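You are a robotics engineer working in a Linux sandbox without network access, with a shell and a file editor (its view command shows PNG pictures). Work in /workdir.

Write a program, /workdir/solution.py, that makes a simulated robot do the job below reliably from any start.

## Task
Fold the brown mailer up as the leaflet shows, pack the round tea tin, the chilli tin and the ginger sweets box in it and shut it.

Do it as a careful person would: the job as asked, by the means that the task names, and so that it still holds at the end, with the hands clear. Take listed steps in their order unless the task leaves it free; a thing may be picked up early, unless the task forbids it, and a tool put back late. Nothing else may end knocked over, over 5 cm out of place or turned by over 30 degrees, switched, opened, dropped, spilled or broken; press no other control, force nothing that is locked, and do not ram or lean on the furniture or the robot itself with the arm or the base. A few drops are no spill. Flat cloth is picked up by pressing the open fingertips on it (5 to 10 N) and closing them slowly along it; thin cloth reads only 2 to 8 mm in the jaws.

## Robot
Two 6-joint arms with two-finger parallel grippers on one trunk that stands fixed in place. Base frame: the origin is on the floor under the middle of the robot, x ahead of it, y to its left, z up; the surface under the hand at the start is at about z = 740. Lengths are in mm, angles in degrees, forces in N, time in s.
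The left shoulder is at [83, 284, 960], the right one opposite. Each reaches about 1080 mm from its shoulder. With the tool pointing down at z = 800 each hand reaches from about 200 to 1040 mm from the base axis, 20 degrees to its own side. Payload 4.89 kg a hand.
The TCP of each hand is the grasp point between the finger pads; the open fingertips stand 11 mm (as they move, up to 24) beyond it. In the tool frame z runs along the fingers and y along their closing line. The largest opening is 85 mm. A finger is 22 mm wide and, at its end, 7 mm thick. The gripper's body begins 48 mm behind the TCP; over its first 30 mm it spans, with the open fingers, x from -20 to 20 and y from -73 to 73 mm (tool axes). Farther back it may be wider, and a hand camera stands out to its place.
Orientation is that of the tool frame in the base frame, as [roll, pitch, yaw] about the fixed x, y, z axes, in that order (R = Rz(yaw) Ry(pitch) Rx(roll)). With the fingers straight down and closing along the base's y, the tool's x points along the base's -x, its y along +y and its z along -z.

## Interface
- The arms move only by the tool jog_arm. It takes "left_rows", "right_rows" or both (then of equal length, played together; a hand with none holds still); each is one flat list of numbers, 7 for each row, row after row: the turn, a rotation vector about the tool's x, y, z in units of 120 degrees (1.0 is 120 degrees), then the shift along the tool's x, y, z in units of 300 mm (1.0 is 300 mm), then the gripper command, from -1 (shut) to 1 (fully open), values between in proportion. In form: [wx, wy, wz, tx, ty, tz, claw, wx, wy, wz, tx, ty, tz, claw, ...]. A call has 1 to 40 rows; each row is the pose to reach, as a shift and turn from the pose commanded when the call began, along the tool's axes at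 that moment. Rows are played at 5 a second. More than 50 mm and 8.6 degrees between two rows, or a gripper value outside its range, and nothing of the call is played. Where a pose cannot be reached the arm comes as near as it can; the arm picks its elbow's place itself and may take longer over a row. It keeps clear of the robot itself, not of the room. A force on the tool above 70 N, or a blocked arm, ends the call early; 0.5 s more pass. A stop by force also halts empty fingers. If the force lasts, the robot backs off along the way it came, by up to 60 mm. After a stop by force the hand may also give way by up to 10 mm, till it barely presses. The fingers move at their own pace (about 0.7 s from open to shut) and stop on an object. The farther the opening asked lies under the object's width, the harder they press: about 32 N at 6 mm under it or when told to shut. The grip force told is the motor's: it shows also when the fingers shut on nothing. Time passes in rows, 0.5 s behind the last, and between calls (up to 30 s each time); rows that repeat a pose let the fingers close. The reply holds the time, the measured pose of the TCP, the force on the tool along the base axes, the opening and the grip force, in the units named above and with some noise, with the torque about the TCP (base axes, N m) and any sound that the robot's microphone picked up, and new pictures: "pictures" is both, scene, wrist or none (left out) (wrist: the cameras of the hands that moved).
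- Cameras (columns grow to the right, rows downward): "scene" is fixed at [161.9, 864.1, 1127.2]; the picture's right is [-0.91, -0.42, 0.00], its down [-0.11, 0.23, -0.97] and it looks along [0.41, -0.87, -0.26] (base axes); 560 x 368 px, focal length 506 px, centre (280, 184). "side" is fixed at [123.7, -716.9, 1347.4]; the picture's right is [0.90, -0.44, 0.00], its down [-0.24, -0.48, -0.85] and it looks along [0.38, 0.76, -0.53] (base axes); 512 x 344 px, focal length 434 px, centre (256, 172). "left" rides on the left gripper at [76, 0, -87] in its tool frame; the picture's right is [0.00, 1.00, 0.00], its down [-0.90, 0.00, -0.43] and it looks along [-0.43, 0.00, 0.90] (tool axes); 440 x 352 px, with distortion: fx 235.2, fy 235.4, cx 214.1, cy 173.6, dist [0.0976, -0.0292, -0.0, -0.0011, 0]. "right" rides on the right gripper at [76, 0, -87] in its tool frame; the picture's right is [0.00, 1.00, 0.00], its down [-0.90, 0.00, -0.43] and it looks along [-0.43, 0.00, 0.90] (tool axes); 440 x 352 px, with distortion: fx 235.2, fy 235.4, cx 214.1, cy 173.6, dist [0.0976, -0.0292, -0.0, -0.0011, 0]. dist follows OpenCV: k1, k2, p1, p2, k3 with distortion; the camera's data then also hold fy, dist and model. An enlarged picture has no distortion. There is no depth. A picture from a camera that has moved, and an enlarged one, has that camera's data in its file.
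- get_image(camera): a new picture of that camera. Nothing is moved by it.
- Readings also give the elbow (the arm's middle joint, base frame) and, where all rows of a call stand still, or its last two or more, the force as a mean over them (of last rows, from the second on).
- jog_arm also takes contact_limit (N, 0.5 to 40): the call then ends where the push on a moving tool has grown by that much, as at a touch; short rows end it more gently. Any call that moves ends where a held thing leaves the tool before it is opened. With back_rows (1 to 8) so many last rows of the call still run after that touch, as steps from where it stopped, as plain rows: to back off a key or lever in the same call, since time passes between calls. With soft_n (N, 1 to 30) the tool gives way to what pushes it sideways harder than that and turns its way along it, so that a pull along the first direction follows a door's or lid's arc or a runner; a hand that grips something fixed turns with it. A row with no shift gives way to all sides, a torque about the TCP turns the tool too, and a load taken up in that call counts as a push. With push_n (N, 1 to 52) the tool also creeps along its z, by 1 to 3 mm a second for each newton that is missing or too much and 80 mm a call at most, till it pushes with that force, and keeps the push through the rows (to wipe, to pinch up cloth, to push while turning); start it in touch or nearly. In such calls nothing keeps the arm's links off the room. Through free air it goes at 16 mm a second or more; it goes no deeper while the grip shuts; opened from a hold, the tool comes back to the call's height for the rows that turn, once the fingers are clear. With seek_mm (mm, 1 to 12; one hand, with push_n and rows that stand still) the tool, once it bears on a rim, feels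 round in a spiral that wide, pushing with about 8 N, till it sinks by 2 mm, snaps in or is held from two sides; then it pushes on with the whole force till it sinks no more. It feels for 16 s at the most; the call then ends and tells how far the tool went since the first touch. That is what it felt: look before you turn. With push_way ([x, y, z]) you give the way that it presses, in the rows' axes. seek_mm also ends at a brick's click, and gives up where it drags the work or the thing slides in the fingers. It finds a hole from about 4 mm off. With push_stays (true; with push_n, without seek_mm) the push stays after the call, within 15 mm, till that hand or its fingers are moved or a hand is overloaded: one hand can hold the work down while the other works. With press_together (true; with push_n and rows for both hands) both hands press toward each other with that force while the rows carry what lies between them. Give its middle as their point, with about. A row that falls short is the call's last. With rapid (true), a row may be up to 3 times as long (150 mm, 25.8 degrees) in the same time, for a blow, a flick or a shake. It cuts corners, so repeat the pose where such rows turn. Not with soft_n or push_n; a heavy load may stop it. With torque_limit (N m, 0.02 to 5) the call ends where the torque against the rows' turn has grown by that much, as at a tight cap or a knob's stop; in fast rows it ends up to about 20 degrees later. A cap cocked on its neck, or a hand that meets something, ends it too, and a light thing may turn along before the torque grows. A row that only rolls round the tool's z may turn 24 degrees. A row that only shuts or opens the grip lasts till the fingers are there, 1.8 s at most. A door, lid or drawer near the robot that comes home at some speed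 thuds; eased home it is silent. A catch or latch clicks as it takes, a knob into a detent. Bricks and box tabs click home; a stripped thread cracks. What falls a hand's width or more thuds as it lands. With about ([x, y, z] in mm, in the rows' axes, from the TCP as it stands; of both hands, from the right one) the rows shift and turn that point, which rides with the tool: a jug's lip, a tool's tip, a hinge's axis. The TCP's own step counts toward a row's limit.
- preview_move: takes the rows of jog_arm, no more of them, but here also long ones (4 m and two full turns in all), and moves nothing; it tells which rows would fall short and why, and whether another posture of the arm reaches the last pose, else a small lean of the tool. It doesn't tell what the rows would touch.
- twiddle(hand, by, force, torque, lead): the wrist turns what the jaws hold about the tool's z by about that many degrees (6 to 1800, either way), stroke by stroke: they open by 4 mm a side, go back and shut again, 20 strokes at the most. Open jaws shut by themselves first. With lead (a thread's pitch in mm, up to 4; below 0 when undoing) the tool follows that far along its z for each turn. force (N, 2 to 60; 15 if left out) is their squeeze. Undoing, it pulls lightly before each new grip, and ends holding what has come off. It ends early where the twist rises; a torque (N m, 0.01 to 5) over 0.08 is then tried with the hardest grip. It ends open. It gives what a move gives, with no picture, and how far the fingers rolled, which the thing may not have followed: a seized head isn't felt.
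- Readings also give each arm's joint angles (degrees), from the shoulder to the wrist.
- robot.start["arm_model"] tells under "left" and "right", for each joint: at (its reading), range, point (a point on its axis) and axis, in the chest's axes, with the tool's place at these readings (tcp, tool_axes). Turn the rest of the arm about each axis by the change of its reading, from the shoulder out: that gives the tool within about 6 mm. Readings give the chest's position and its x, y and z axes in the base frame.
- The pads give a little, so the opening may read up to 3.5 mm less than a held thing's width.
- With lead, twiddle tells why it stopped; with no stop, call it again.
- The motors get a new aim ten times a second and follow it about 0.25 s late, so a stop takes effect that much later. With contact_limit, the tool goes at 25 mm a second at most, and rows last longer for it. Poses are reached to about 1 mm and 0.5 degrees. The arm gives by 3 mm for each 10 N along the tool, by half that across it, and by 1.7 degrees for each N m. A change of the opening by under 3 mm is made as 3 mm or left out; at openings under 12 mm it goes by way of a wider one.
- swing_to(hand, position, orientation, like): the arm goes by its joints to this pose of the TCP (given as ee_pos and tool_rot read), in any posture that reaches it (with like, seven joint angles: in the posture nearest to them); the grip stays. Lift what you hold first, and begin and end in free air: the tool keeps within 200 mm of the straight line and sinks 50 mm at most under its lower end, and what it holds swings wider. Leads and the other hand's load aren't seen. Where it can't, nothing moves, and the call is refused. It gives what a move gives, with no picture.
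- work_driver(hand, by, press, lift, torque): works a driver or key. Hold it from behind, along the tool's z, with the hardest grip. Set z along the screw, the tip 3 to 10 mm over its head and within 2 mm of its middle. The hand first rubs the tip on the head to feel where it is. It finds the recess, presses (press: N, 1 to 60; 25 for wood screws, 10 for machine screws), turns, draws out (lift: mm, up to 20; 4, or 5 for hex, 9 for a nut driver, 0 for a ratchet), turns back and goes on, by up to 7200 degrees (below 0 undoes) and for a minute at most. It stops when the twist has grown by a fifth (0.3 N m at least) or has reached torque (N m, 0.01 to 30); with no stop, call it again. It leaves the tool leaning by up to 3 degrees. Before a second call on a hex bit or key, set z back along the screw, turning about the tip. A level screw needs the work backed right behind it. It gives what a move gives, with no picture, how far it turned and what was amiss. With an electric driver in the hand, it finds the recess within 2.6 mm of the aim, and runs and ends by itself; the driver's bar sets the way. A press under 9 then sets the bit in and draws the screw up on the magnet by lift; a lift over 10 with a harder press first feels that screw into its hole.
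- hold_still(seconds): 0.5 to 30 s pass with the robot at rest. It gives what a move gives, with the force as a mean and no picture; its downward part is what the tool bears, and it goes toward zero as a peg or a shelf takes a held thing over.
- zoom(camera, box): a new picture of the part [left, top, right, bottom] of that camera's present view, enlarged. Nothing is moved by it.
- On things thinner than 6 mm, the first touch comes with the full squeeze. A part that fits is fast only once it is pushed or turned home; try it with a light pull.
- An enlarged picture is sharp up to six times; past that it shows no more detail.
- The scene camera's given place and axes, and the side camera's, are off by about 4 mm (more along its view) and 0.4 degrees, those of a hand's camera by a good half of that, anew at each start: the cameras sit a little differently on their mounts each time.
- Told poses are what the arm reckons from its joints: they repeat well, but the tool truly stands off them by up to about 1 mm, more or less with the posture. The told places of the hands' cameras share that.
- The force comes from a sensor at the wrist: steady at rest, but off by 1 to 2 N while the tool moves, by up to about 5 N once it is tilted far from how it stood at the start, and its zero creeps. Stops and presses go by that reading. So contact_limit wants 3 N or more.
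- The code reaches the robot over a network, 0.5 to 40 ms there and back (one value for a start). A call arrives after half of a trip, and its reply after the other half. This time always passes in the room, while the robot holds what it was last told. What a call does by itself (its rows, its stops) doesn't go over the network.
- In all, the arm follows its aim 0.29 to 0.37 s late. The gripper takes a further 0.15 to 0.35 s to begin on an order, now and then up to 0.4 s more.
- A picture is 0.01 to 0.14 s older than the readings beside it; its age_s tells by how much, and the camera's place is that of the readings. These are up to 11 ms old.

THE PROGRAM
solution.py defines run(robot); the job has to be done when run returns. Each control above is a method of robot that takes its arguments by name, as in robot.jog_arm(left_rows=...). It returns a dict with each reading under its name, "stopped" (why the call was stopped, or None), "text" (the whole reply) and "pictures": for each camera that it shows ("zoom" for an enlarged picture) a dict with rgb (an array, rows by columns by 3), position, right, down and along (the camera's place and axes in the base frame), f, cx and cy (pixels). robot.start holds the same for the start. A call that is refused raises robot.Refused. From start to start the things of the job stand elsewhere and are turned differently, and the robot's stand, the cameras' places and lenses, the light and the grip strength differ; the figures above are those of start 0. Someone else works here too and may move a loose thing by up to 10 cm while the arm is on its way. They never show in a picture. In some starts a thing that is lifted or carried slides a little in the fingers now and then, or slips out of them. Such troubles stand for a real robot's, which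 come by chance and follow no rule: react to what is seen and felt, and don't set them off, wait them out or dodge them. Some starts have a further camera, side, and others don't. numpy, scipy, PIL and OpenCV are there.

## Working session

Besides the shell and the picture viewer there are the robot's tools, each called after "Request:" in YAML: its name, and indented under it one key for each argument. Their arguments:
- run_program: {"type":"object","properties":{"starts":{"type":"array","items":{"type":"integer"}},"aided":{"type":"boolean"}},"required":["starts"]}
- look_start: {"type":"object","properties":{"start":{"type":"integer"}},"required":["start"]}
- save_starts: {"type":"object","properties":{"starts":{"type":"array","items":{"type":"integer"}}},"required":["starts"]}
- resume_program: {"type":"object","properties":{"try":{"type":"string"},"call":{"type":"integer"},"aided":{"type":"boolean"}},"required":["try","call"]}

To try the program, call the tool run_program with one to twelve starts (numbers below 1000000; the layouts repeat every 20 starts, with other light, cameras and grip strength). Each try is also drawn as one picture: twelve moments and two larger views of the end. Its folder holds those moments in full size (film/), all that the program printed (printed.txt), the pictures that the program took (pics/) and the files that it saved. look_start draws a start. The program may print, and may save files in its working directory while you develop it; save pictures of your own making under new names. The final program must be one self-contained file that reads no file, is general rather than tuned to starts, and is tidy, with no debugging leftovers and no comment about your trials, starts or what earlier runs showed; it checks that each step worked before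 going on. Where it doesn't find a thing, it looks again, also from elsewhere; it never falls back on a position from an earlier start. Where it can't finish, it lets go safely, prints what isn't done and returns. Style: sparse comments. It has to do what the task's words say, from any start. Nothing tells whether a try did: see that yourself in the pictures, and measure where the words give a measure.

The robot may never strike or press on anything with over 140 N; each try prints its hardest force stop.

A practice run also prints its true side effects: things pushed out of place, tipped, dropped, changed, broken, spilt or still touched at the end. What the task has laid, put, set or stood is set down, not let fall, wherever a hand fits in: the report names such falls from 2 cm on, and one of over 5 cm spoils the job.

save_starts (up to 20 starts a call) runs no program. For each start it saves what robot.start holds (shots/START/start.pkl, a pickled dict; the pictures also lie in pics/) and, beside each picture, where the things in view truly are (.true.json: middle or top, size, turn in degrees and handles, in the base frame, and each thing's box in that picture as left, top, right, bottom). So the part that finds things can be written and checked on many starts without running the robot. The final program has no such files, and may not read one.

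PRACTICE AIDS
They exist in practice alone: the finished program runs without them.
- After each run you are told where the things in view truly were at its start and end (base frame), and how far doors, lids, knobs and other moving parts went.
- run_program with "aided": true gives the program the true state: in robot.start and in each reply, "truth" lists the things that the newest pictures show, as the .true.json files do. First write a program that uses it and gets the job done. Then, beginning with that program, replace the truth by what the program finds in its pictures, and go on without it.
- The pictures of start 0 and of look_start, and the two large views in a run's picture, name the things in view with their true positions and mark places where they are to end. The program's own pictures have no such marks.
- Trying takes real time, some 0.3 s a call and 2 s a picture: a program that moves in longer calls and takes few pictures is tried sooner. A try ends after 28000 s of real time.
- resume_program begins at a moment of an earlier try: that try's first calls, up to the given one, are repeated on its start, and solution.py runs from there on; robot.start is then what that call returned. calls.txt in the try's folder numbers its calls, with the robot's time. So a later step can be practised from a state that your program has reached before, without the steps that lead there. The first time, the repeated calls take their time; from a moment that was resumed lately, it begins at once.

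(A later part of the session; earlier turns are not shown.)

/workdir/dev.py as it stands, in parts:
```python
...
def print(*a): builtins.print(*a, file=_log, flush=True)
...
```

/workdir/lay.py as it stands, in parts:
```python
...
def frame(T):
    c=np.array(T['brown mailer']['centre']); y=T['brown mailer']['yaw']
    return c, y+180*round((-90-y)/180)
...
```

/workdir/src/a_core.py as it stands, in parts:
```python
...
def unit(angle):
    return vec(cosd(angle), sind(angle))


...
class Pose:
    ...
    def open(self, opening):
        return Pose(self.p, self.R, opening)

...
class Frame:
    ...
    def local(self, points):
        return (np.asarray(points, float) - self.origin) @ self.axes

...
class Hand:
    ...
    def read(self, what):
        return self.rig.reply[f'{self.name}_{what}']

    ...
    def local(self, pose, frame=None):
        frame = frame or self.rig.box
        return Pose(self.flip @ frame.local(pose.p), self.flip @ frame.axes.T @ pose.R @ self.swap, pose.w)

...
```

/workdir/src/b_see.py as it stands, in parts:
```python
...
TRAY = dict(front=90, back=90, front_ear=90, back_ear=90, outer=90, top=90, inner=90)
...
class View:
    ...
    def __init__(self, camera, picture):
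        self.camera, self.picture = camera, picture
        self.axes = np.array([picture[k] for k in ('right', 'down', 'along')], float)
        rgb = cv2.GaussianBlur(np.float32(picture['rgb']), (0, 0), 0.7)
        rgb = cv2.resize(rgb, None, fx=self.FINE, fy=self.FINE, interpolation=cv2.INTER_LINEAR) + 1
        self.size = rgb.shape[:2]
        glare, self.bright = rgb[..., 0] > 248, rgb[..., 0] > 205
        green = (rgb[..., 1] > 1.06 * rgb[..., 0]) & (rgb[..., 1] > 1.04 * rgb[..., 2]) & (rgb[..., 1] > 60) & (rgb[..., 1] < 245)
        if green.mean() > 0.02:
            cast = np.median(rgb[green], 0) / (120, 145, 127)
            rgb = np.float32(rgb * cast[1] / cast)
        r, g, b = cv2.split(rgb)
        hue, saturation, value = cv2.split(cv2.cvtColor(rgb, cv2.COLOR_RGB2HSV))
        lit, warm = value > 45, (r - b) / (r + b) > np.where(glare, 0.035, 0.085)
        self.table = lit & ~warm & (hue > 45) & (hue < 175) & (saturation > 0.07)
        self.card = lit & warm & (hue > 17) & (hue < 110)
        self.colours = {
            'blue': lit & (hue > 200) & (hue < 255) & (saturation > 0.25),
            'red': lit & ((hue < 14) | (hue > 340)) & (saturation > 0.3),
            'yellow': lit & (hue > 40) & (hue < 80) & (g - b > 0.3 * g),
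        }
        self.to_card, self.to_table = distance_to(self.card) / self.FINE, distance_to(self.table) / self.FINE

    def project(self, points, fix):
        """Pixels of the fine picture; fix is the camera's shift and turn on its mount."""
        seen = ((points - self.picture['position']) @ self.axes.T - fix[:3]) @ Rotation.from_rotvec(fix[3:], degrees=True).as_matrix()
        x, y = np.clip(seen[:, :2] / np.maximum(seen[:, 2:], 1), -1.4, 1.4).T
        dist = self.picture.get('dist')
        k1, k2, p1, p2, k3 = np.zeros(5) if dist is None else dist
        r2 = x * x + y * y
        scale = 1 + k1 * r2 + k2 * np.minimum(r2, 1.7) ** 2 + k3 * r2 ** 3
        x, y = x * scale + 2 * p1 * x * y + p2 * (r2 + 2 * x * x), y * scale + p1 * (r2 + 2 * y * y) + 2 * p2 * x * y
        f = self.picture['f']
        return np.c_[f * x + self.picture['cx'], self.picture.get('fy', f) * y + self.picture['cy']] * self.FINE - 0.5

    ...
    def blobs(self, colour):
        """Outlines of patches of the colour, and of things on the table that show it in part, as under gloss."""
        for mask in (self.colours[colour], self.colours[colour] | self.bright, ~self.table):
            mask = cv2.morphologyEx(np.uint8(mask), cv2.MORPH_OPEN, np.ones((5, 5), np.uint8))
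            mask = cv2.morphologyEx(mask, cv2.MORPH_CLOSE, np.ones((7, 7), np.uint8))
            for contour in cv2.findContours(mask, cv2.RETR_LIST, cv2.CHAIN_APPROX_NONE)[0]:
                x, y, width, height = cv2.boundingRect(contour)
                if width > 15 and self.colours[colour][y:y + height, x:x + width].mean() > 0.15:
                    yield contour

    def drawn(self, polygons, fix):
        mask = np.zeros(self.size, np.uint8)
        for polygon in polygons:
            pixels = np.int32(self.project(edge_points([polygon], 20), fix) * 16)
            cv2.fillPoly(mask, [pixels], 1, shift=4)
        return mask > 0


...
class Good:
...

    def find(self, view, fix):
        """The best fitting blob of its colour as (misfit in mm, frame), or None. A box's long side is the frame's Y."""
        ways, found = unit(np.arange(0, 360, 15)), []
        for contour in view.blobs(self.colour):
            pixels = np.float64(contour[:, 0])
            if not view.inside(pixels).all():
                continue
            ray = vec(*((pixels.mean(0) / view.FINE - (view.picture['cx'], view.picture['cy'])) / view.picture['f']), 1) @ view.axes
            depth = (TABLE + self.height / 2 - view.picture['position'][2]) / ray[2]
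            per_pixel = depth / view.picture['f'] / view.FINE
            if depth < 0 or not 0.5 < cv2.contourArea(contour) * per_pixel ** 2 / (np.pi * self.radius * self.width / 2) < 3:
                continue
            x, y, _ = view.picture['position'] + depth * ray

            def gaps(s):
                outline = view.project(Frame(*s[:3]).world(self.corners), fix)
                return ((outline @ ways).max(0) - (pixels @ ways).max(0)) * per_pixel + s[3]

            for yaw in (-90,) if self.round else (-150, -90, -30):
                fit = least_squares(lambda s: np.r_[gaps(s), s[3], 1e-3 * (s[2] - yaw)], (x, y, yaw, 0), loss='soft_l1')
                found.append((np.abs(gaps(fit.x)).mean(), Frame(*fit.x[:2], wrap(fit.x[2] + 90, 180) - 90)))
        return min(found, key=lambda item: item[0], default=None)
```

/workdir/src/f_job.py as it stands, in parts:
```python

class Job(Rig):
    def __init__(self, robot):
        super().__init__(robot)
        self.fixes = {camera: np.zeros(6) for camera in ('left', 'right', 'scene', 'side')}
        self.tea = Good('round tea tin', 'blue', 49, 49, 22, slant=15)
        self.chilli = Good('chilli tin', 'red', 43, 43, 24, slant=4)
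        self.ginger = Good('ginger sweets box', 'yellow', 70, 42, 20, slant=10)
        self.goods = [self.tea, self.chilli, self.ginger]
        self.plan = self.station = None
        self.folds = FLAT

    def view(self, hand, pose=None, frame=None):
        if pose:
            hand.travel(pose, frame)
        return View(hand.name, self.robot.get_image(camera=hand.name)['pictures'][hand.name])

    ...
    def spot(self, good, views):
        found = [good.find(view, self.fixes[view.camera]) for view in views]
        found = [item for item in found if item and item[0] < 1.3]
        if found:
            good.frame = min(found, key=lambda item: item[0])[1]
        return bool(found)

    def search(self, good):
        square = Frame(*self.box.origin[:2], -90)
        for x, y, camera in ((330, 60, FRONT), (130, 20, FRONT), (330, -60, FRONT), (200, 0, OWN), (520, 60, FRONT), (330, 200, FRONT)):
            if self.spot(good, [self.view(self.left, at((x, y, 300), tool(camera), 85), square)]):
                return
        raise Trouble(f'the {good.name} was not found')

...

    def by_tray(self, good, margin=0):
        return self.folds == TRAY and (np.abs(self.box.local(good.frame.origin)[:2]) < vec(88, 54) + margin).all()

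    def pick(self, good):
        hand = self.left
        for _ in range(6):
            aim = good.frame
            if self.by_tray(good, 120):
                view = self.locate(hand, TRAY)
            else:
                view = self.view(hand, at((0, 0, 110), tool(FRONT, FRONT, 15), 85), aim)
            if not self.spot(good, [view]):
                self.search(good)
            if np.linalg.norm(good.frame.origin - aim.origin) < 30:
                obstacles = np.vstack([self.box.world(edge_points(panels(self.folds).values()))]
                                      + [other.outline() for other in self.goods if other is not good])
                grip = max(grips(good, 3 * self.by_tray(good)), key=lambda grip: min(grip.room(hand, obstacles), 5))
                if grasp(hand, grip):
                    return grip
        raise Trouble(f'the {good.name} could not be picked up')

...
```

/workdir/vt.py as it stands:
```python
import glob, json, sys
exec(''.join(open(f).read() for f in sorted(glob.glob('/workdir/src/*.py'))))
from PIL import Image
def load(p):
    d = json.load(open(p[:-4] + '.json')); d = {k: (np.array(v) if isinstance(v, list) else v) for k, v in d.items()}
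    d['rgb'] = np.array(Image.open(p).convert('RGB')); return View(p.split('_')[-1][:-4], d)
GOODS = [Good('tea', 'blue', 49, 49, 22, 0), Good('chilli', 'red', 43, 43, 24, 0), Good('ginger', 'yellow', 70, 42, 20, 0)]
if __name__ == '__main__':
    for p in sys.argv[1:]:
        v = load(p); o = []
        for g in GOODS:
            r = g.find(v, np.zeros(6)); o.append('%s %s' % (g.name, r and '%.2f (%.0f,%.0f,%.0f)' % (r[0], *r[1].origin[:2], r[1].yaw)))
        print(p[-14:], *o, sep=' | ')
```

View /workdir/v/o.png

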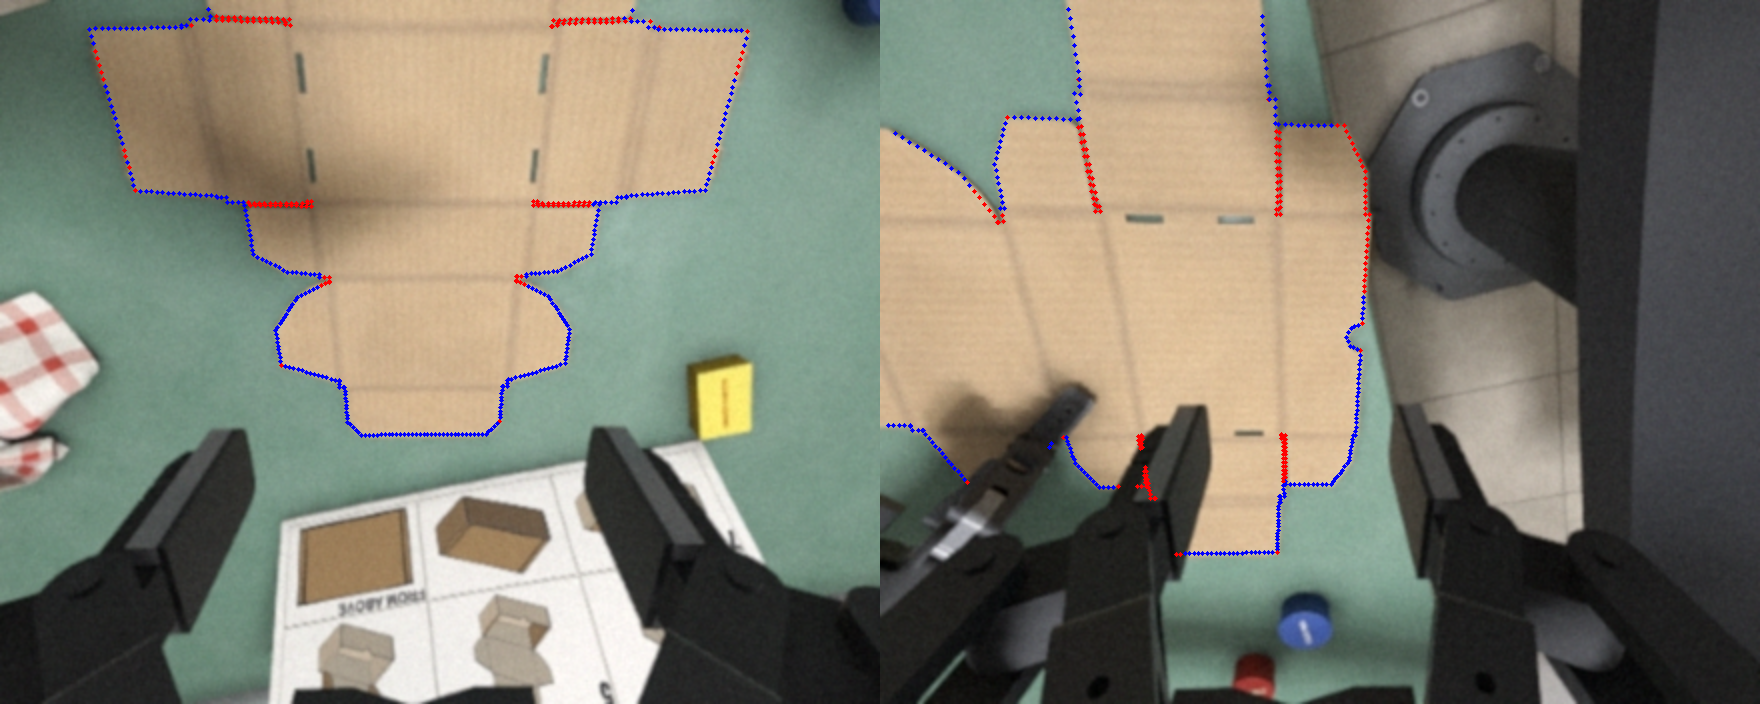

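```bash
cd /workdir; python3 - <<'E'
import re
s = open('src/b_see.py').read()
s = s.replace("""            cv2.fillPoly(mask, [pixels], 1, shift=4)
        return mask > 0""", """            cv2.fillPoly(mask, [pixels], 1, shift=4)
        return cv2.morphologyEx(mask, cv2.MORPH_CLOSE, np.ones((7, 7), np.uint8)) > 0""")
open('src/b_see.py', 'w').write(s)
E
python3 dbg2.py; for r in 107 118; do ./L 074_start$r | sed -n '/-- pack/,$p' | cut -c1-200; ls runs/074_start$r/pics | grep left.png | tail -9 | tr '\n' ' '; done
```

```text
0.9304347826086956 [-2.85777755 -1.46301496 -1.22197831 -1.0070473  -0.42780601]
0.8079710144927537 [-5.96954119 -1.6589596  -1.23646092 -0.99753302  0.38787079]
-- pack n=181 t=519
   fit (486.7,-144.6,-86.8) share 0.93 
   locate moved [-0.8 1.3] -0.0 box[-0.5 1.3 -0.2 0.0], back 89
   spot round  (419.7,179.4,-85.3) err [0.7 -0.6] in box [-327.2 -48.9]
[189] grasp l -> True | l [327.3 -48.9 9.4] F[0.9 0.4 0.9] w49
[196] carry l -> True | l [-16.7 14.6 42.9] F[1.5 0.6 -0.4] w54
[199] nudge l | l [-0.4 23.1 11.1] F[1.0 0.1 0.3] w0
   fit (487.0,-144.5,-86.8) share 0.94 
   locate moved [-0.1 0.3] 0.0 box[-0.5 1.1 -0.2 0.0]
   spot round  (514.0,-185.3,-87.3) err [1.0 -1.3] in box [42.2 24.7]
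   spot chilli (509.6,201.5,-88.4) err [0.6 -0.5] in box [-344.3 41.9]
[206] grasp l -> True | l [344.1 42.3 11.8] F[0.4 -0.4 0.8] w43
  [207] ['stopped in row 2 (left hand): the held thing left the tool; the commanded pose is now the measured one']
[209] carry l -> False | l [344.1 41.8 81.6] F[0.6 0.0 0.0] w33
   fit (486.6,-144.7,-86.7) share 0.93 
   locate moved [0.1 -0.4] 0.1 box[-0.6 1.4 -0.3 0.0]
   spot chilli False  
   spot chilli (524.7,189.9,-90.9) err [-0.3 -0.1] in box [-331.9 57.1]
   spot chilli (525.3,189.3,-86.4) err [0.3 -0.7] in box [-331.3 57.7]
[218] grasp l -> True | l [331.4 58.0 11.4] F[0.2 -0.1 0.6] w43
[225] carry l -> True | l [-17.3 -24.6 45.3] F[1.0 -0.1 -0.2] w48
[228] nudge l | l [-4.4 -23.1 10.9] F[0.3 -0.1 -0.2] w0
   fit (486.7,-144.6,-86.8) share 0.93 
   locate moved [-0.1 0.1] -0.1 box[-0.5 1.4 -0.2 0.0]
   spot chilli (466.7,-188.5,-91.9) err [-0.3 -1.5] in box [42.7 -22.3]
   spot ginger (643.8,115.9,-113.6) err [0.8 -1.1] in box [-251.4 171.3]
[235] grasp l -> True | l [251.7 171.6 6.1] F[0.4 -0.2 0.5] w42
[242] carry l -> True | l [22.8 -5.7 38.6] F[0.0 -0.3 0.2] w47
   fit (486.6,-144.4,-86.8) share 0.94 
   locate moved [-0.2 -0.1] 0.0 box[-0.3 1.4 -0.2 0.0]
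   spot ginger False  
   spot ginger False  
   spot ginger False  
   spot ginger False  
   spot ginger False  
   spot ginger False  
   spot ginger False  
call last):
  File "dev.py", line 80, in play
    keep(job, step.__name__); print('-- %s n=%d t=%.0f' % (step.__name__, job.robot.n, job.reply['time'])); step()
                                                                                                            ~~~~^^
  File "sol.py", line 1112, in pack
    self.put_in(self.ginger, 23, 0)
    ~~~~~~~~~~~^^^^^^^^^^^^^^^^^^^^
  File "sol.py", line 1127, in put_in
    self.search(good)
    ~~~~~~~~~~~^^^^^^
  File "sol.py", line 973, in search
    raise Trouble(f'the {good.name} was not found')
Trouble: the ginger sweets box was not found

[256] FAIL | l [317.2 219.1 299.4] F[0.6 0.5 -0.8] w85 | r [291.0 -10.7 250.3] F[0.4 -0.2 -0.1] w0
   <257 fail> 
   <258 fail> 
270_left.png 272_left.png 285_left.png 287_left.png 289_left.png 291_left.png 293_left.png 295_left.png 297_left.png -- pack n=186 t=516
   fit (484.5,-146.0,-87.8) share 0.93 
   locate moved [-0.2 2.5] -0.4 box[0.1 1.5 -0.2 0.0], back 89
   spot round  (419.8,199.4,-106.4) err [-0.2 -0.6] in box [-347.6 -51.7]
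[194] grasp l -> True | l [346.9 -51.6 8.7] F[0.2 -0.1 1.2] w49
[201] carry l -> True | l [-16.9 17.4 41.4] F[0.8 0.0 -0.3] w54
[204] nudge l | l [-0.1 23.1 11.0] F[0.1 -0.2 -0.1] w0
   fit (484.5,-146.2,-87.6) share 0.94 
   locate moved [0.2 -0.0] 0.2 box[-0.1 1.5 -0.4 0.0]
   spot round  (513.0,-187.1,-95.1) err [1.0 -1.1] in box [42.0 26.7]
   spot chilli (572.4,208.0,-89.4) err [0.4 -0.0] in box [-350.1 102.6]
[211] grasp l -> True | l [350.6 102.8 10.3] F[-0.1 -0.6 0.6] w43
[218] carry l -> True | l [-17.2 -25.0 43.9] F[0.4 -0.2 -0.3] w48
[221] nudge l | l [-4.6 -22.7 10.7] F[-0.1 -0.0 -0.3] w0
   fit (484.3,-146.3,-87.4) share 0.88 
   locate moved [0.1 -0.3] 0.2 box[-0.2 1.7 -0.6 0.0]
   spot chilli (462.5,-189.4,-88.4) err [0.5 -0.4] in box [42.1 -23.7]
   spot ginger (679.1,169.0,-89.4) err [0.1 0.0] in box [-306.3 208.7]
[228] grasp l -> True | l [306.1 208.7 6.4] F[0.2 0.2 0.4] w42
[235] carry l -> True | l [23.5 -5.2 39.1] F[0.4 -0.3 -0.4] w47
   fit (484.2,-146.1,-87.7) share 0.92 
   locate moved [-0.2 -0.1] -0.2 box[1.0 1.8 -0.3 0.0]
   spot ginger False  
   spot ginger False  
   spot ginger False  
   spot ginger False  
   spot ginger False  
   spot ginger False  
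   spot ginger False  
call last):
  File "dev.py", line 80, in play
    keep(job, step.__name__); print('-- %s n=%d t=%.0f' % (step.__name__, job.robot.n, job.reply['time'])); step()
                                                                                                            ~~~~^^
  File "sol.py", line 1112, in pack
    self.put_in(self.ginger, 23, 0)
    ~~~~~~~~~~~^^^^^^^^^^^^^^^^^^^^
  File "sol.py", line 1127, in put_in
    self.search(good)
    ~~~~~~~~~~~^^^^^^
  File "sol.py", line 973, in search
    raise Trouble(f'the {good.name} was not found')
Trouble: the ginger sweets box was not found

[249] FAIL | l [320.8 213.4 299.6] F[0.0 -0.1 -0.4] w85 | r [290.6 -11.1 250.4] F[-0.0 -1.0 -0.2] w0
   <250 fail> 
   <251 fail> 
263_left.png 265_left.png 278_left.png 280_left.png 282_left.png 284_left.png 286_left.png 288_left.png 290_left.png 
```

```bash
cd /workdir; cat > dbg3.py <<'E'
from vt import *
ims = []
for p in sys.argv[1:]:
    v = load(p); im = cv2.resize(v.picture['rgb'], None, fx=2, fy=2, interpolation=cv2.INTER_LINEAR).copy()
    m = np.zeros_like(im); m[v.card] = (120,80,40); m[v.table] = (40,100,80); m[v.bright] = (200,200,200); m[v.colours['yellow']] = (255,255,0); m[v.colours['red']] = (255,0,0); m[v.colours['blue']] = (0,0,255)
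    ims.append(np.vstack([im[:450,150:750], m[:450,150:750]]))
Image.fromarray(np.hstack(ims)).save('v/o.png')
E
python3 dbg3.py runs/074_start107/pics/285_left.png runs/074_start118/pics/278_left.png; python3 vt.py runs/074_start107/pics/285_left.png runs/074_start118/pics/278_left.png
```

```text
s/285_left.png | tea 0.90 (514,-185,-87) | chilli 0.63 (467,-188,-84) | ginger None
s/278_left.png | tea 0.84 (510,-186,-92) | chilli 0.38 (460,-188,-93) | ginger None
```

View /workdir/v/o.png

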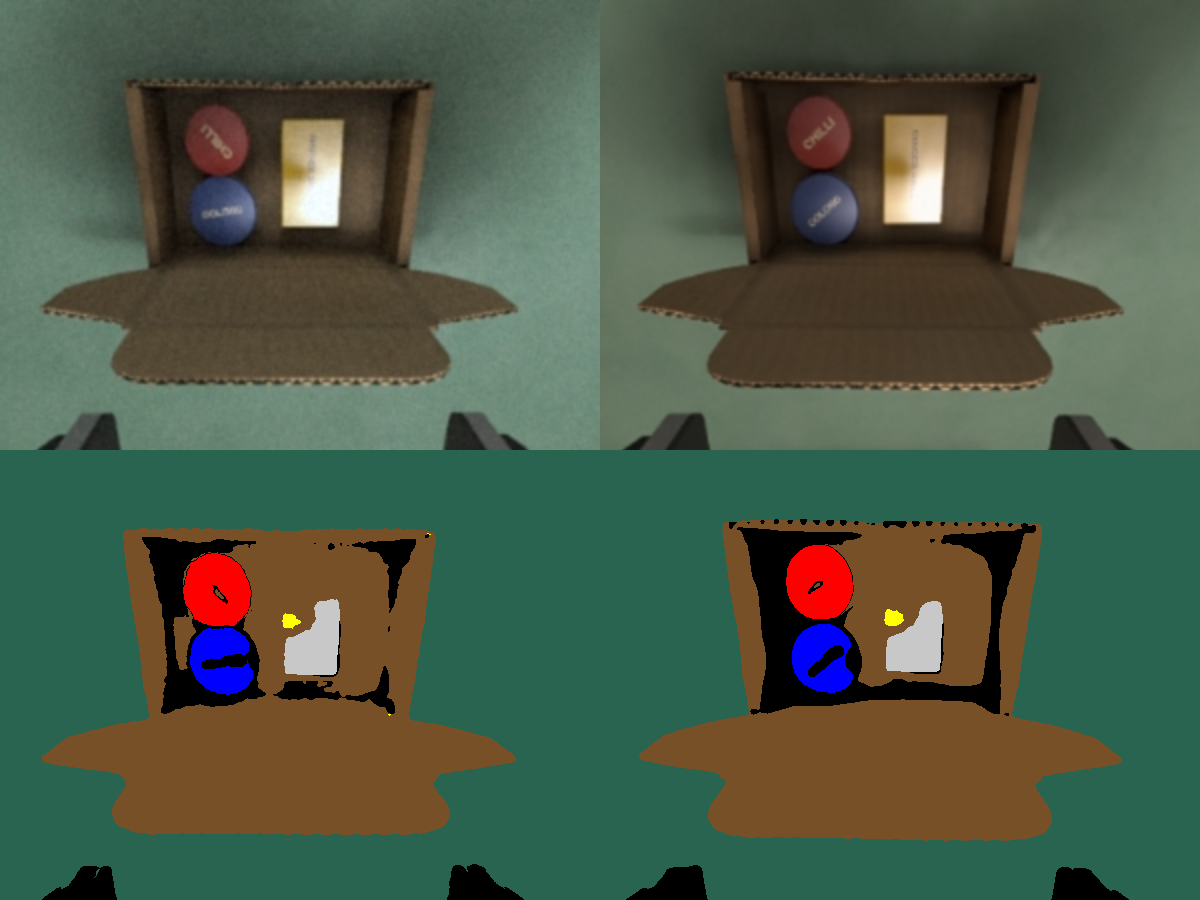

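```bash
cd /workdir; python3 - <<'E'
s = open('src/b_see.py').read()
s = s.replace("glare, self.bright = rgb[..., 0] > 248, rgb[..., 0] > 205", "glare, self.light = rgb[..., 0] > 248, rgb[..., 0]")
s = s.replace('''        """Outlines of patches of the colour, and of things on the table that show it in part, as under gloss."""
        for mask in (self.colours[colour], self.colours[colour] | self.bright, ~self.table):''',
'''        """Outlines of patches that stand out, and whether they show the colour, which gloss may hide."""
        tint = self.colours[colour]
        for mask in (tint, ~self.table, *(tint | (self.light > level) for level in (100, 130, 165, 205))):''')
s = s.replace('''                if width > 15 and self.colours[colour][y:y + height, x:x + width].mean() > 0.15:
                    yield contour
''', '''                if width > 15:
                    yield contour, tint[y:y + height, x:x + width].mean() > 0.15
''')
s = s.replace('''    def find(self, view, fix):
        """The best fitting blob of its colour as (misfit in mm, frame), or None. A box's long side is the frame's Y."""
        ways, found = unit(np.arange(0, 360, 15)), []
        for contour in view.blobs(self.colour):
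''', '''    def find(self, view, fix, in_tray):
        """Blobs that may be this good, as (misfit in mm, frame). A box's long side is the frame's Y."""
        ways, found = unit(np.arange(0, 360, 15)), []
        for contour, tinted in view.blobs(self.colour):
''')
s = s.replace('''            x, y, _ = view.picture['position'] + depth * ray

''', '''            x, y, _ = middle = view.picture['position'] + depth * ray
            if not tinted and (self.round or not in_tray(middle)):
                continue

''')
s = s.replace("        return min(found, key=lambda item: item[0], default=None)\n", "        return found\n")
open('src/b_see.py', 'w').write(s)
s = open('src/f_job.py').read()
s = s.replace('''        found = [good.find(view, self.fixes[view.camera]) for view in views]
        found = [item for item in found if item and item[0] < 1.3]
''', '''        found = [item for view in views for item in good.find(view, self.fixes[view.camera], self.by_tray) if item[0] < 1.3]
''')
s = s.replace('''    def by_tray(self, good, margin=0):
        return self.folds == TRAY and (np.abs(self.box.local(good.frame.origin)[:2]) < vec(88, 54) + margin).all()
''', '''    def by_tray(self, point, margin=0):
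        return self.folds == TRAY and (np.abs(self.box.local(point)[:2]) < vec(88, 54) + margin).all()
''')
s = s.replace("self.by_tray(good, 120)", "self.by_tray(good.frame.origin, 120)").replace("self.by_tray(good))", "self.by_tray(good.frame.origin))")
s = s.replace("((330, 60, FRONT), (130, 20, FRONT), (330, -60, FRONT), (200, 0, OWN), (520, 60, FRONT), (330, 200, FRONT))", "LOOKOUTS")
s = s.replace("\n\nclass Job(Rig):", "\n\nLOOKOUTS = ((330, 60, FRONT), (130, 20, FRONT), (0, 0, OWN), (0, 0, ACROSS), (330, -60, FRONT), (200, 0, OWN), (520, 60, FRONT),\n            (330, 200, FRONT))\n\n\nclass Job(Rig):")
open('src/f_job.py', 'w').write(s)
s = open('vt.py').read()
s = s.replace("r = g.find(v, np.zeros(6));", "r = min(g.find(v, np.zeros(6), lambda p: abs(p[0] - 470) < 90 and abs(p[1] + 140) < 90), key=lambda i: i[0], default=None);")
open('vt.py', 'w').write(s)
E
python3 vt.py runs/074_start107/pics/285_left.png runs/074_start118/pics/278_left.png
cat > dbg4.py <<'E'
from vt import *
import time
# all tray views of recent runs
for d in sorted(glob.glob('runs/0[67]*')):
    for p in sorted(glob.glob(d + '/pics/*_left.json')):
        j = json.load(open(p)); pos = j['position']
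        if abs(pos[1] + 138) < 25 and abs(pos[2] - 1131) < 40 and 380 < pos[0] < 480 and int(p.split('/')[-1][:3]) > 150 and abs(j['right'][1]) > 0.9:
            v = load(p[:-5] + '.png'); o = []; t = time.time()
            for g in GOODS:
                r = min(g.find(v, np.zeros(6), lambda p: abs(p[0] - 470) < 90 and abs(p[1] + 140) < 90), key=lambda i: i[0], default=None)
                o.append('%s' % (r and '%.2f (%.0f,%.0f)' % (r[0], *r[1].origin[:2])))
            print(p[5:17], p[-13:-10], *o, '%.2f' % (time.time() - t), sep=' | ')
E
python3 dbg4.py > /tmp/o.txt; wc -l /tmp/o.txt; grep -v "None | 0\.[0-9][0-9]$" /tmp/o.txt | head -70
```

```text
s/285_left.png | tea 0.83 (514,-185,-91) | chilli 0.63 (467,-188,-84) | ginger 0.43 (485,-121,-86)
s/278_left.png | tea 0.68 (510,-186,-92) | chilli 0.38 (460,-188,-93) | ginger 0.37 (481,-122,-87)
92 /tmp/o.txt
064_start16/ | 273 | None | None | 0.63 (637,93) | 0.11
064_start16/ | 291 | 0.49 (500,-178) | None | 0.45 (638,92) | 0.29
064_start16/ | 309 | 0.65 (500,-178) | 0.53 (453,-182) | 0.93 (637,93) | 0.34
064_start16/ | 324 | 0.49 (500,-178) | 0.61 (452,-182) | 0.65 (473,-115) | 0.32
064_start16/ | 330 | 0.51 (500,-178) | 0.51 (453,-182) | 0.57 (473,-115) | 0.30
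064_start16/ | 336 | 0.54 (500,-178) | 0.61 (453,-182) | 0.48 (473,-115) | 0.36
064_start16/ | 342 | 0.45 (500,-178) | 0.45 (452,-182) | 0.57 (473,-115) | 0.32
064_start16/ | 349 | 0.63 (500,-178) | 0.59 (453,-182) | 0.77 (473,-115) | 0.34
064_start16/ | 355 | 0.62 (500,-178) | 0.62 (452,-182) | 0.64 (472,-116) | 0.40
064_start16/ | 361 | 0.53 (500,-178) | 0.65 (453,-182) | 0.61 (473,-116) | 0.34
065_start16/ | 274 | None | None | 0.50 (637,92) | 0.10
065_start16/ | 292 | 0.41 (502,-178) | None | 0.70 (638,93) | 0.19
065_start16/ | 310 | 0.53 (502,-178) | 0.59 (454,-183) | 0.58 (638,93) | 0.25
065_start16/ | 322 | 0.58 (501,-178) | 0.60 (454,-183) | 0.57 (462,14) | 0.47
065_start16/ | 324 | 0.56 (501,-178) | 0.56 (454,-183) | 0.53 (462,14) | 0.54
065_start16/ | 349 | 0.49 (502,-178) | 0.49 (454,-183) | 0.73 (472,-116) | 0.36
066_start100 | 229 | None | None | 5.95 (503,-126) | 0.09
066_start100 | 247 | 0.47 (514,-186) | None | 2.05 (499,-115) | 0.14
066_start100 | 265 | 0.57 (515,-186) | 0.51 (467,-190) | 2.59 (498,-115) | 0.22
066_start100 | 280 | 0.65 (515,-185) | 0.53 (467,-189) | 0.31 (489,-121) | 0.32
066_start101 | 229 | None | None | 2.60 (499,-137) | 0.07
066_start101 | 247 | 0.47 (516,-185) | None | 4.85 (493,-124) | 0.15
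066_start101 | 280 | 0.62 (517,-185) | 0.40 (470,-189) | 0.30 (490,-122) | 0.27
066_start103 | 212 | None | 0.69 (569,177) | 0.47 (685,111) | 0.29
066_start103 | 231 | 0.69 (513,-185) | 0.66 (569,178) | 0.47 (685,111) | 0.38
066_start103 | 249 | 0.88 (513,-186) | 0.64 (466,-189) | 0.53 (685,110) | 0.37
066_start103 | 264 | 0.72 (513,-185) | 0.64 (466,-188) | 0.49 (488,-122) | 0.32
066_start108 | 239 | None | None | 0.41 (650,92) | 0.14
066_start108 | 257 | 1.52 (501,-183) | None | 0.49 (650,93) | 0.22
066_start108 | 279 | 0.87 (502,-184) | 0.35 (454,-190) | 0.48 (651,93) | 0.26
066_start108 | 290 | 1.19 (502,-184) | 0.30 (454,-190) | 0.51 (590,79) | 0.30
066_start108 | 305 | 0.71 (503,-185) | 0.32 (454,-190) | 0.51 (474,-122) | 0.26
070_start101 | 230 | None | None | 2.86 (498,-138) | 0.08
070_start101 | 248 | 0.46 (515,-185) | None | 4.85 (494,-123) | 0.19
070_start101 | 266 | 0.58 (516,-185) | 0.43 (469,-188) | 3.96 (500,-115) | 0.27
070_start101 | 281 | 0.66 (516,-185) | 0.47 (469,-188) | 0.26 (490,-122) | 0.31
070_start105 | 217 | None | None | 3.28 (492,-143) | 0.08
070_start105 | 235 | 0.57 (511,-185) | None | 3.62 (483,-130) | 0.18
070_start105 | 253 | 0.63 (511,-185) | 0.60 (464,-188) | 2.48 (487,-121) | 0.29
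070_start105 | 267 | 0.62 (511,-185) | 0.50 (464,-189) | 0.34 (485,-121) | 0.42
070_start109 | 246 | None | None | 3.29 (485,-123) | 0.06
070_start109 | 264 | 0.47 (499,-180) | None | 3.29 (485,-112) | 0.18
070_start109 | 282 | 0.63 (499,-180) | 0.54 (452,-182) | 4.03 (486,-107) | 0.25
070_start109 | 297 | 0.53 (499,-180) | 0.48 (452,-182) | 0.54 (471,-116) | 0.27
070_start111 | 234 | None | 0.49 (651,147) | 0.45 (711,227) | 0.36
070_start111 | 252 | 0.74 (513,-189) | 0.55 (651,148) | 0.48 (711,227) | 0.40
070_start111 | 270 | 0.83 (513,-188) | 0.53 (466,-191) | 0.54 (712,228) | 0.43
070_start111 | 285 | 0.81 (512,-188) | 0.56 (466,-191) | 0.40 (486,-124) | 0.32
070_start112 | 244 | None | 0.59 (643,77) | 0.80 (713,148) | 0.26
070_start112 | 262 | 0.60 (514,-182) | 0.58 (643,77) | 0.60 (714,148) | 0.38
070_start112 | 264 | 0.57 (514,-182) | 0.61 (643,77) | 0.65 (714,148) | 0.36
070_start112 | 280 | 0.60 (513,-182) | 0.66 (464,-186) | 1.05 (712,148) | 0.46
070_start112 | 295 | 0.62 (514,-182) | 0.60 (464,-186) | 0.52 (487,-118) | 0.36
070_start115 | 249 | None | None | 0.29 (591,111) | 0.20
070_start115 | 267 | 0.47 (469,-170) | None | 0.29 (592,111) | 0.29
070_start115 | 285 | 0.45 (469,-170) | 0.32 (422,-176) | 0.41 (591,111) | 0.34
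070_start115 | 300 | 0.55 (469,-169) | 0.30 (422,-175) | 0.41 (438,-108) | 0.37
074_start104 | 224 | None | None | 3.73 (482,-140) | 0.08
074_start104 | 235 | None | None | 3.34 (483,-139) | 0.07
074_start104 | 257 | 0.49 (504,-177) | None | 4.75 (478,-122) | 0.17
074_start104 | 284 | 0.55 (503,-177) | 0.39 (457,-182) | 4.17 (483,-115) | 0.31
074_start104 | 298 | 0.62 (504,-177) | 0.50 (458,-182) | 0.27 (475,-116) | 0.35
074_start106 | 194 | None | None | 0.89 (670,84) | 0.31
074_start106 | 212 | 0.56 (508,-185) | None | 0.80 (669,83) | 0.29
074_start106 | 230 | 0.57 (509,-185) | 0.34 (462,-188) | 0.84 (670,83) | 0.36
074_start106 | 245 | 0.61 (509,-186) | 0.33 (462,-188) | 0.42 (483,-123) | 0.30
074_start107 | 222 | None | None | 0.66 (643,116) | 0.34
074_start107 | 240 | 0.60 (514,-185) | None | 0.71 (643,116) | 0.30
074_start107 | 250 | 0.68 (514,-185) | None | 0.74 (643,116) | 0.32
074_start107 | 270 | 0.93 (514,-185) | 0.49 (467,-188) | 0.69 (643,116) | 0.43
```

```bash
cd /workdir; ./L 074_start119 | sed -n '/-- stand_walls/,$p' | cut -c1-220; ls runs/074_start119/s
```

```text
-- stand_walls n=48 t=85
   fit (338.0,-265.7,-74.5) share 0.70 
   locate moved [-1.0 -0.8] -0.0 box[1.5 0.6 -0.5 0.0]
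   feel [0.0 0.0 -1.0] 4.2
[59] push_edge r | r [229.6 0.2 61.5] F[-0.5 -0.1 -0.3] w57
   <60 push_edger> box[-0.6 0.5 -0.3 0.0]
   fit (335.1,-131.8,-87.7) share 0.72 
   locate moved [-0.9 -1.4] 0.0 box[0.3 1.9 -0.3 0.0]
   fit (336.5,-131.9,-87.8) share 0.69 
   feel [0.0 0.0 -1.0] 4.1
   feel [0.0 1.0 0.0] 8.9
[82] raise_base r | r [-28.0 65.1 141.6] F[0.4 -1.0 9.1] w3
   <83 raise_baser> box[1.6 58.0 0.7 92.0], back 92, front 8
[87] lay_base r | r [-28.2 -53.0 35.3] F[-0.4 0.1 1.6] w3
   <88 lay_baser> box[1.4 1.9 -0.3 1.0], back 58, front 89
[89] slide_to r | r [-27.3 -53.2 35.4] F[-0.4 -0.8 1.3] w3
   <90 slide_tor> 
[92] press l | l [162.3 0.7 6.8] F[-0.6 -1.4 32.5] w76
[100] set_walls r | r [-30.0 -64.0 109.2] F[-0.2 -0.3 0.5] w0
   <101 set_wallsr> box[1.6 5.9 0.9 0.0], back 85, Lback ear -8, Lfront ear -10, Rfront ear -10
   fit (459.5,-138.0,-85.2) share 0.83 
   locate moved [0.5 4.4] 0.6 box[1.1 1.5 0.2 0.0]
-- fold_ears n=104 t=276
[106] press r | r [40.3 -8.6 6.0] F[-0.4 -6.1 30.5] w0
[109] fold_ear l | l [156.5 27.0 90.1] F[-1.8 1.0 2.6] w0
   <110 fold_earl> back 80, Lback ear 87, Rback ear -8
[113] fold_ear l | l [158.1 -28.5 87.1] F[-1.3 0.6 1.0] w0
   <114 fold_earl> front 83, Lfront ear 93
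[117] press l | l [40.2 -9.4 6.3] F[2.5 -4.1 29.0] w0
[121] fold_ear r | r [156.1 28.7 92.2] F[0.0 -1.0 0.1] w0
   <122 fold_earr> box[2.3 3.4 0.2 0.0], Rback ear 90
[125] fold_ear r | r [158.7 -27.2 88.8] F[0.4 -0.4 -0.3] w0
   <126 fold_earr> Rfront ear 93
[128] square_walls r | r [65.2 -90.6 90.4] F[0.2 -0.4 0.2] w0
   <129 square_wallsr> back 86, front 88
-- roll_sides n=129 t=410
   feel [0.0 0.0 -1.0] 4.3
   feel [-1.0 0.0 0.0] 6.2
[147] pry_side r | r [200.1 1.1 41.1] F[-0.1 0.2 -0.1] w40
   <148 pry_sider> box[0.6 4.4 0.2 0.0], Rinner 7, Rtop 27
[150] roll_side r | r [74.5 -2.7 16.0] F[0.7 0.2 2.8] w30
   <151 roll_sider> Rinner 55, Router 90, Rtop 99
  [154] ['heard: click, click']
[155] click_side r | r [84.9 -2.7 74.4] F[-0.3 -0.9 -0.1] w30
   <156 click_sider> Rfront ear 90, Rinner 98, Rtop 81
[159] seat_side r | r [85.4 -3.0 89.2] F[-0.2 -0.4 -0.1] w0
   <160 seat_sider> Rinner 91, Rtop 88
[161] clamp r | r [85.2 -20.3 39.2] F[0.7 0.7 0.5] w10
   feel [0.0 0.0 -1.0] 4.2
   feel [-1.0 0.0 0.0] 2.5
[177] pry_side l | l [200.0 -0.4 40.5] F[-0.6 0.8 0.7] w40
   <178 pry_sidel> box[6.0 4.4 0.2 0.0]
[180] roll_side l | l [74.6 -5.1 14.8] F[-0.1 0.5 0.6] w30
   <181 roll_sidel> 
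[194] click_side l | l [85.5 -4.2 73.2] F[-0.3 0.2 -0.2] w30
   <195 click_sidel> Lfront ear 85
[198] seat_side l | l [85.4 -4.2 88.7] F[-0.2 0.2 -0.2] w0
   <199 seat_sidel> 
[201] roll_side l | l [75.1 -5.3 14.2] F[-0.0 0.4 0.9] w30
   <202 roll_sidel> 
[215] click_side l | l [85.3 -4.4 73.5] F[-0.0 0.2 -0.1] w30
   <216 click_sidel> 
[219] seat_side l | l [85.0 -4.1 88.8] F[0.3 -0.1 -0.1] w0
   <220 seat_sidel> 
Traceback (most recent call last):
  File "dev.py", line 80, in play
    keep(job, step.__name__); print('-- %s n=%d t=%.0f' % (step.__name__, job.robot.n, job.reply['time'])); step()
                                                                                                            ~~~~^^
  File "sol.py", line 1092, in roll_sides
    self.lock_side(self.left)
    ~~~~~~~~~~~~~~^^^^^^^^^^^
  File "sol.py", line 1105, in lock_side
    raise Trouble(f'the {hand.name} wall did not click home')
Trouble: the left wall did not click home

[220] FAIL | l [85.0 -4.1 88.8] F[0.3 -0.1 -0.1] w0 | r [90.7 -20.2 39.3] F[-0.4 -0.9 0.6] w10
   <221 fail> 
   <222 fail> 
060_push_edger.png
083_raise_baser.png
088_lay_baser.png
090_slide_tor.png
101_set_wallsr.png
110_fold_earl.png
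114_fold_earl.png
122_fold_earr.png
126_fold_earr.png
129_square_wallsr.png
148_pry_sider.png
151_roll_sider.png
156_click_sider.png
160_seat_sider.png
178_pry_sidel.png
181_roll_sidel.png
195_click_sidel.png
199_seat_sidel.png
202_roll_sidel.png
216_click_sidel.png
220_seat_sidel.png
221_fail.png
222_fail.png
```

```bash
cd /workdir; ./M 074_start119 3 1.0 129 160 178 181 195 199 202 221 222; for r in runs/07[04]*; do echo $r $(grep -A3 "clamp r" $r/log.txt | head -4 | grep -E "feel \[-1|pry_side" | tr '\n' ' ' | cut -c1-60) $(grep "pry_side[lr]>" $r/log.txt | cut -c1-50 | tr '\n' ' '); done
```

```text
runs/070_start101 feel [-1.0 0.0 0.0] 8.7 [172] pry_side l | l [199.7 -0.3 <136 pry_sider> Rinner 7, Rtop 28 <173 pry_sidel> box[-1.4 3.1 0.5 0.0], Linner 6
runs/070_start105 feel [-1.0 0.0 0.0] 8.6 [158] pry_side l | l [199.3 -0.6 <125 pry_sider> box[-0.1 1.6 0.3 0.0], Rinner 5 <159 pry_sidel> box[-1.7 2.6 0.3 0.0], Linner 7
runs/070_start109 feel [-1.0 0.0 0.0] 8.9 [181] pry_side l | l [199.4 -0.5 <148 pry_sider> box[-0.2 2.0 -0.1 0.0], Rinner <182 pry_sidel> Linner 20, Ltop 8
runs/070_start111 feel [-1.0 0.0 0.0] 9.8 [169] pry_side l | l [199.9 -0.1 <135 pry_sider> box[-0.6 2.5 -0.7 0.0], Rinner <170 pry_sidel> box[-2.6 2.5 0.3 0.0], Linner 6
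runs/070_start112 feel [-1.0 0.0 0.0] 9.0 [181] pry_side l | l [199.0 -0.2 <146 pry_sider> box[0.5 2.5 -0.2 0.0], Rinner 6 <182 pry_sidel> Linner 4, Ltop 27
runs/070_start115 feel [-1.0 0.0 0.0] 9.8 [191] pry_side l | l [198.6 -0.6 <158 pry_sider> box[0.2 1.2 -0.1 0.0], Rinner 7 <192 pry_sidel> box[-1.6 2.2 -0.1 0.0], Linner
runs/074_start102
runs/074_start104 feel [-1.0 0.0 0.0] 8.2 [165] pry_side l | l [199.5 -0.9 <128 pry_sider> box[-0.5 2.8 0.1 0.0], Rtop 29 <166 pry_sidel> box[-1.8 1.8 0.1 0.0], Linner 6
runs/074_start106 feel [-1.0 0.0 0.0] 9.0 [142] pry_side l | l [199.5 0.2 4 <109 pry_sider> Rinner 4, Rtop 26 <143 pry_sidel> box[-1.3 3.8 0.2 0.0], Linner 4
runs/074_start107 feel [-1.0 0.0 0.0] 8.4 [162] pry_side l | l [199.9 -0.4 <129 pry_sider> Rinner 5, Rtop 26 <163 pry_sidel> Linner 6, Ltop 26
runs/074_start110 feel [-1.0 0.0 0.0] 9.1 [174] pry_side l | l [199.6 -0.7 <140 pry_sider> Rinner 5, Rtop 26 <175 pry_sidel> box[-1.9 5.1 -0.5 0.0], Linner
runs/074_start113 feel [-1.0 0.0 0.0] 9.4 [171] pry_side l | l [200.2 -0.1 <137 pry_sider> box[-0.6 1.9 0.3 0.0], Rinner 4 <172 pry_sidel> box[-2.1 1.9 -0.7 0.0], Linner
runs/074_start114 feel [-1.0 0.0 0.0] 8.5 [181] pry_side l | l [199.1 -1.4 <148 pry_sider> box[0.5 3.7 0.3 0.0], Rinner 6, <182 pry_sidel> Linner 5, Ltop 27
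runs/074_start117 feel [-1.0 0.0 0.0] 9.8 [185] pry_side l | l [200.5 0.4 4 <146 pry_sider> Rinner 6, Rtop 28 <186 pry_sidel> box[-1.6 2.3 0.2 0.0], Linner 4
runs/074_start118 feel [-1.0 0.0 0.0] 7.4 [167] pry_side l | l [199.1 1.3 4 <135 pry_sider> box[-0.6 2.9 -0.5 0.0], Rinner <168 pry_sidel> Linner 4, Ltop 27
runs/074_start119 feel [-1.0 0.0 0.0] 2.5 [177] pry_side l | l [200.0 -0.4 <148 pry_sider> box[0.6 4.4 0.2 0.0], Rinner 7, <178 pry_sidel> box[6.0 4.4 0.2 0.0]
```

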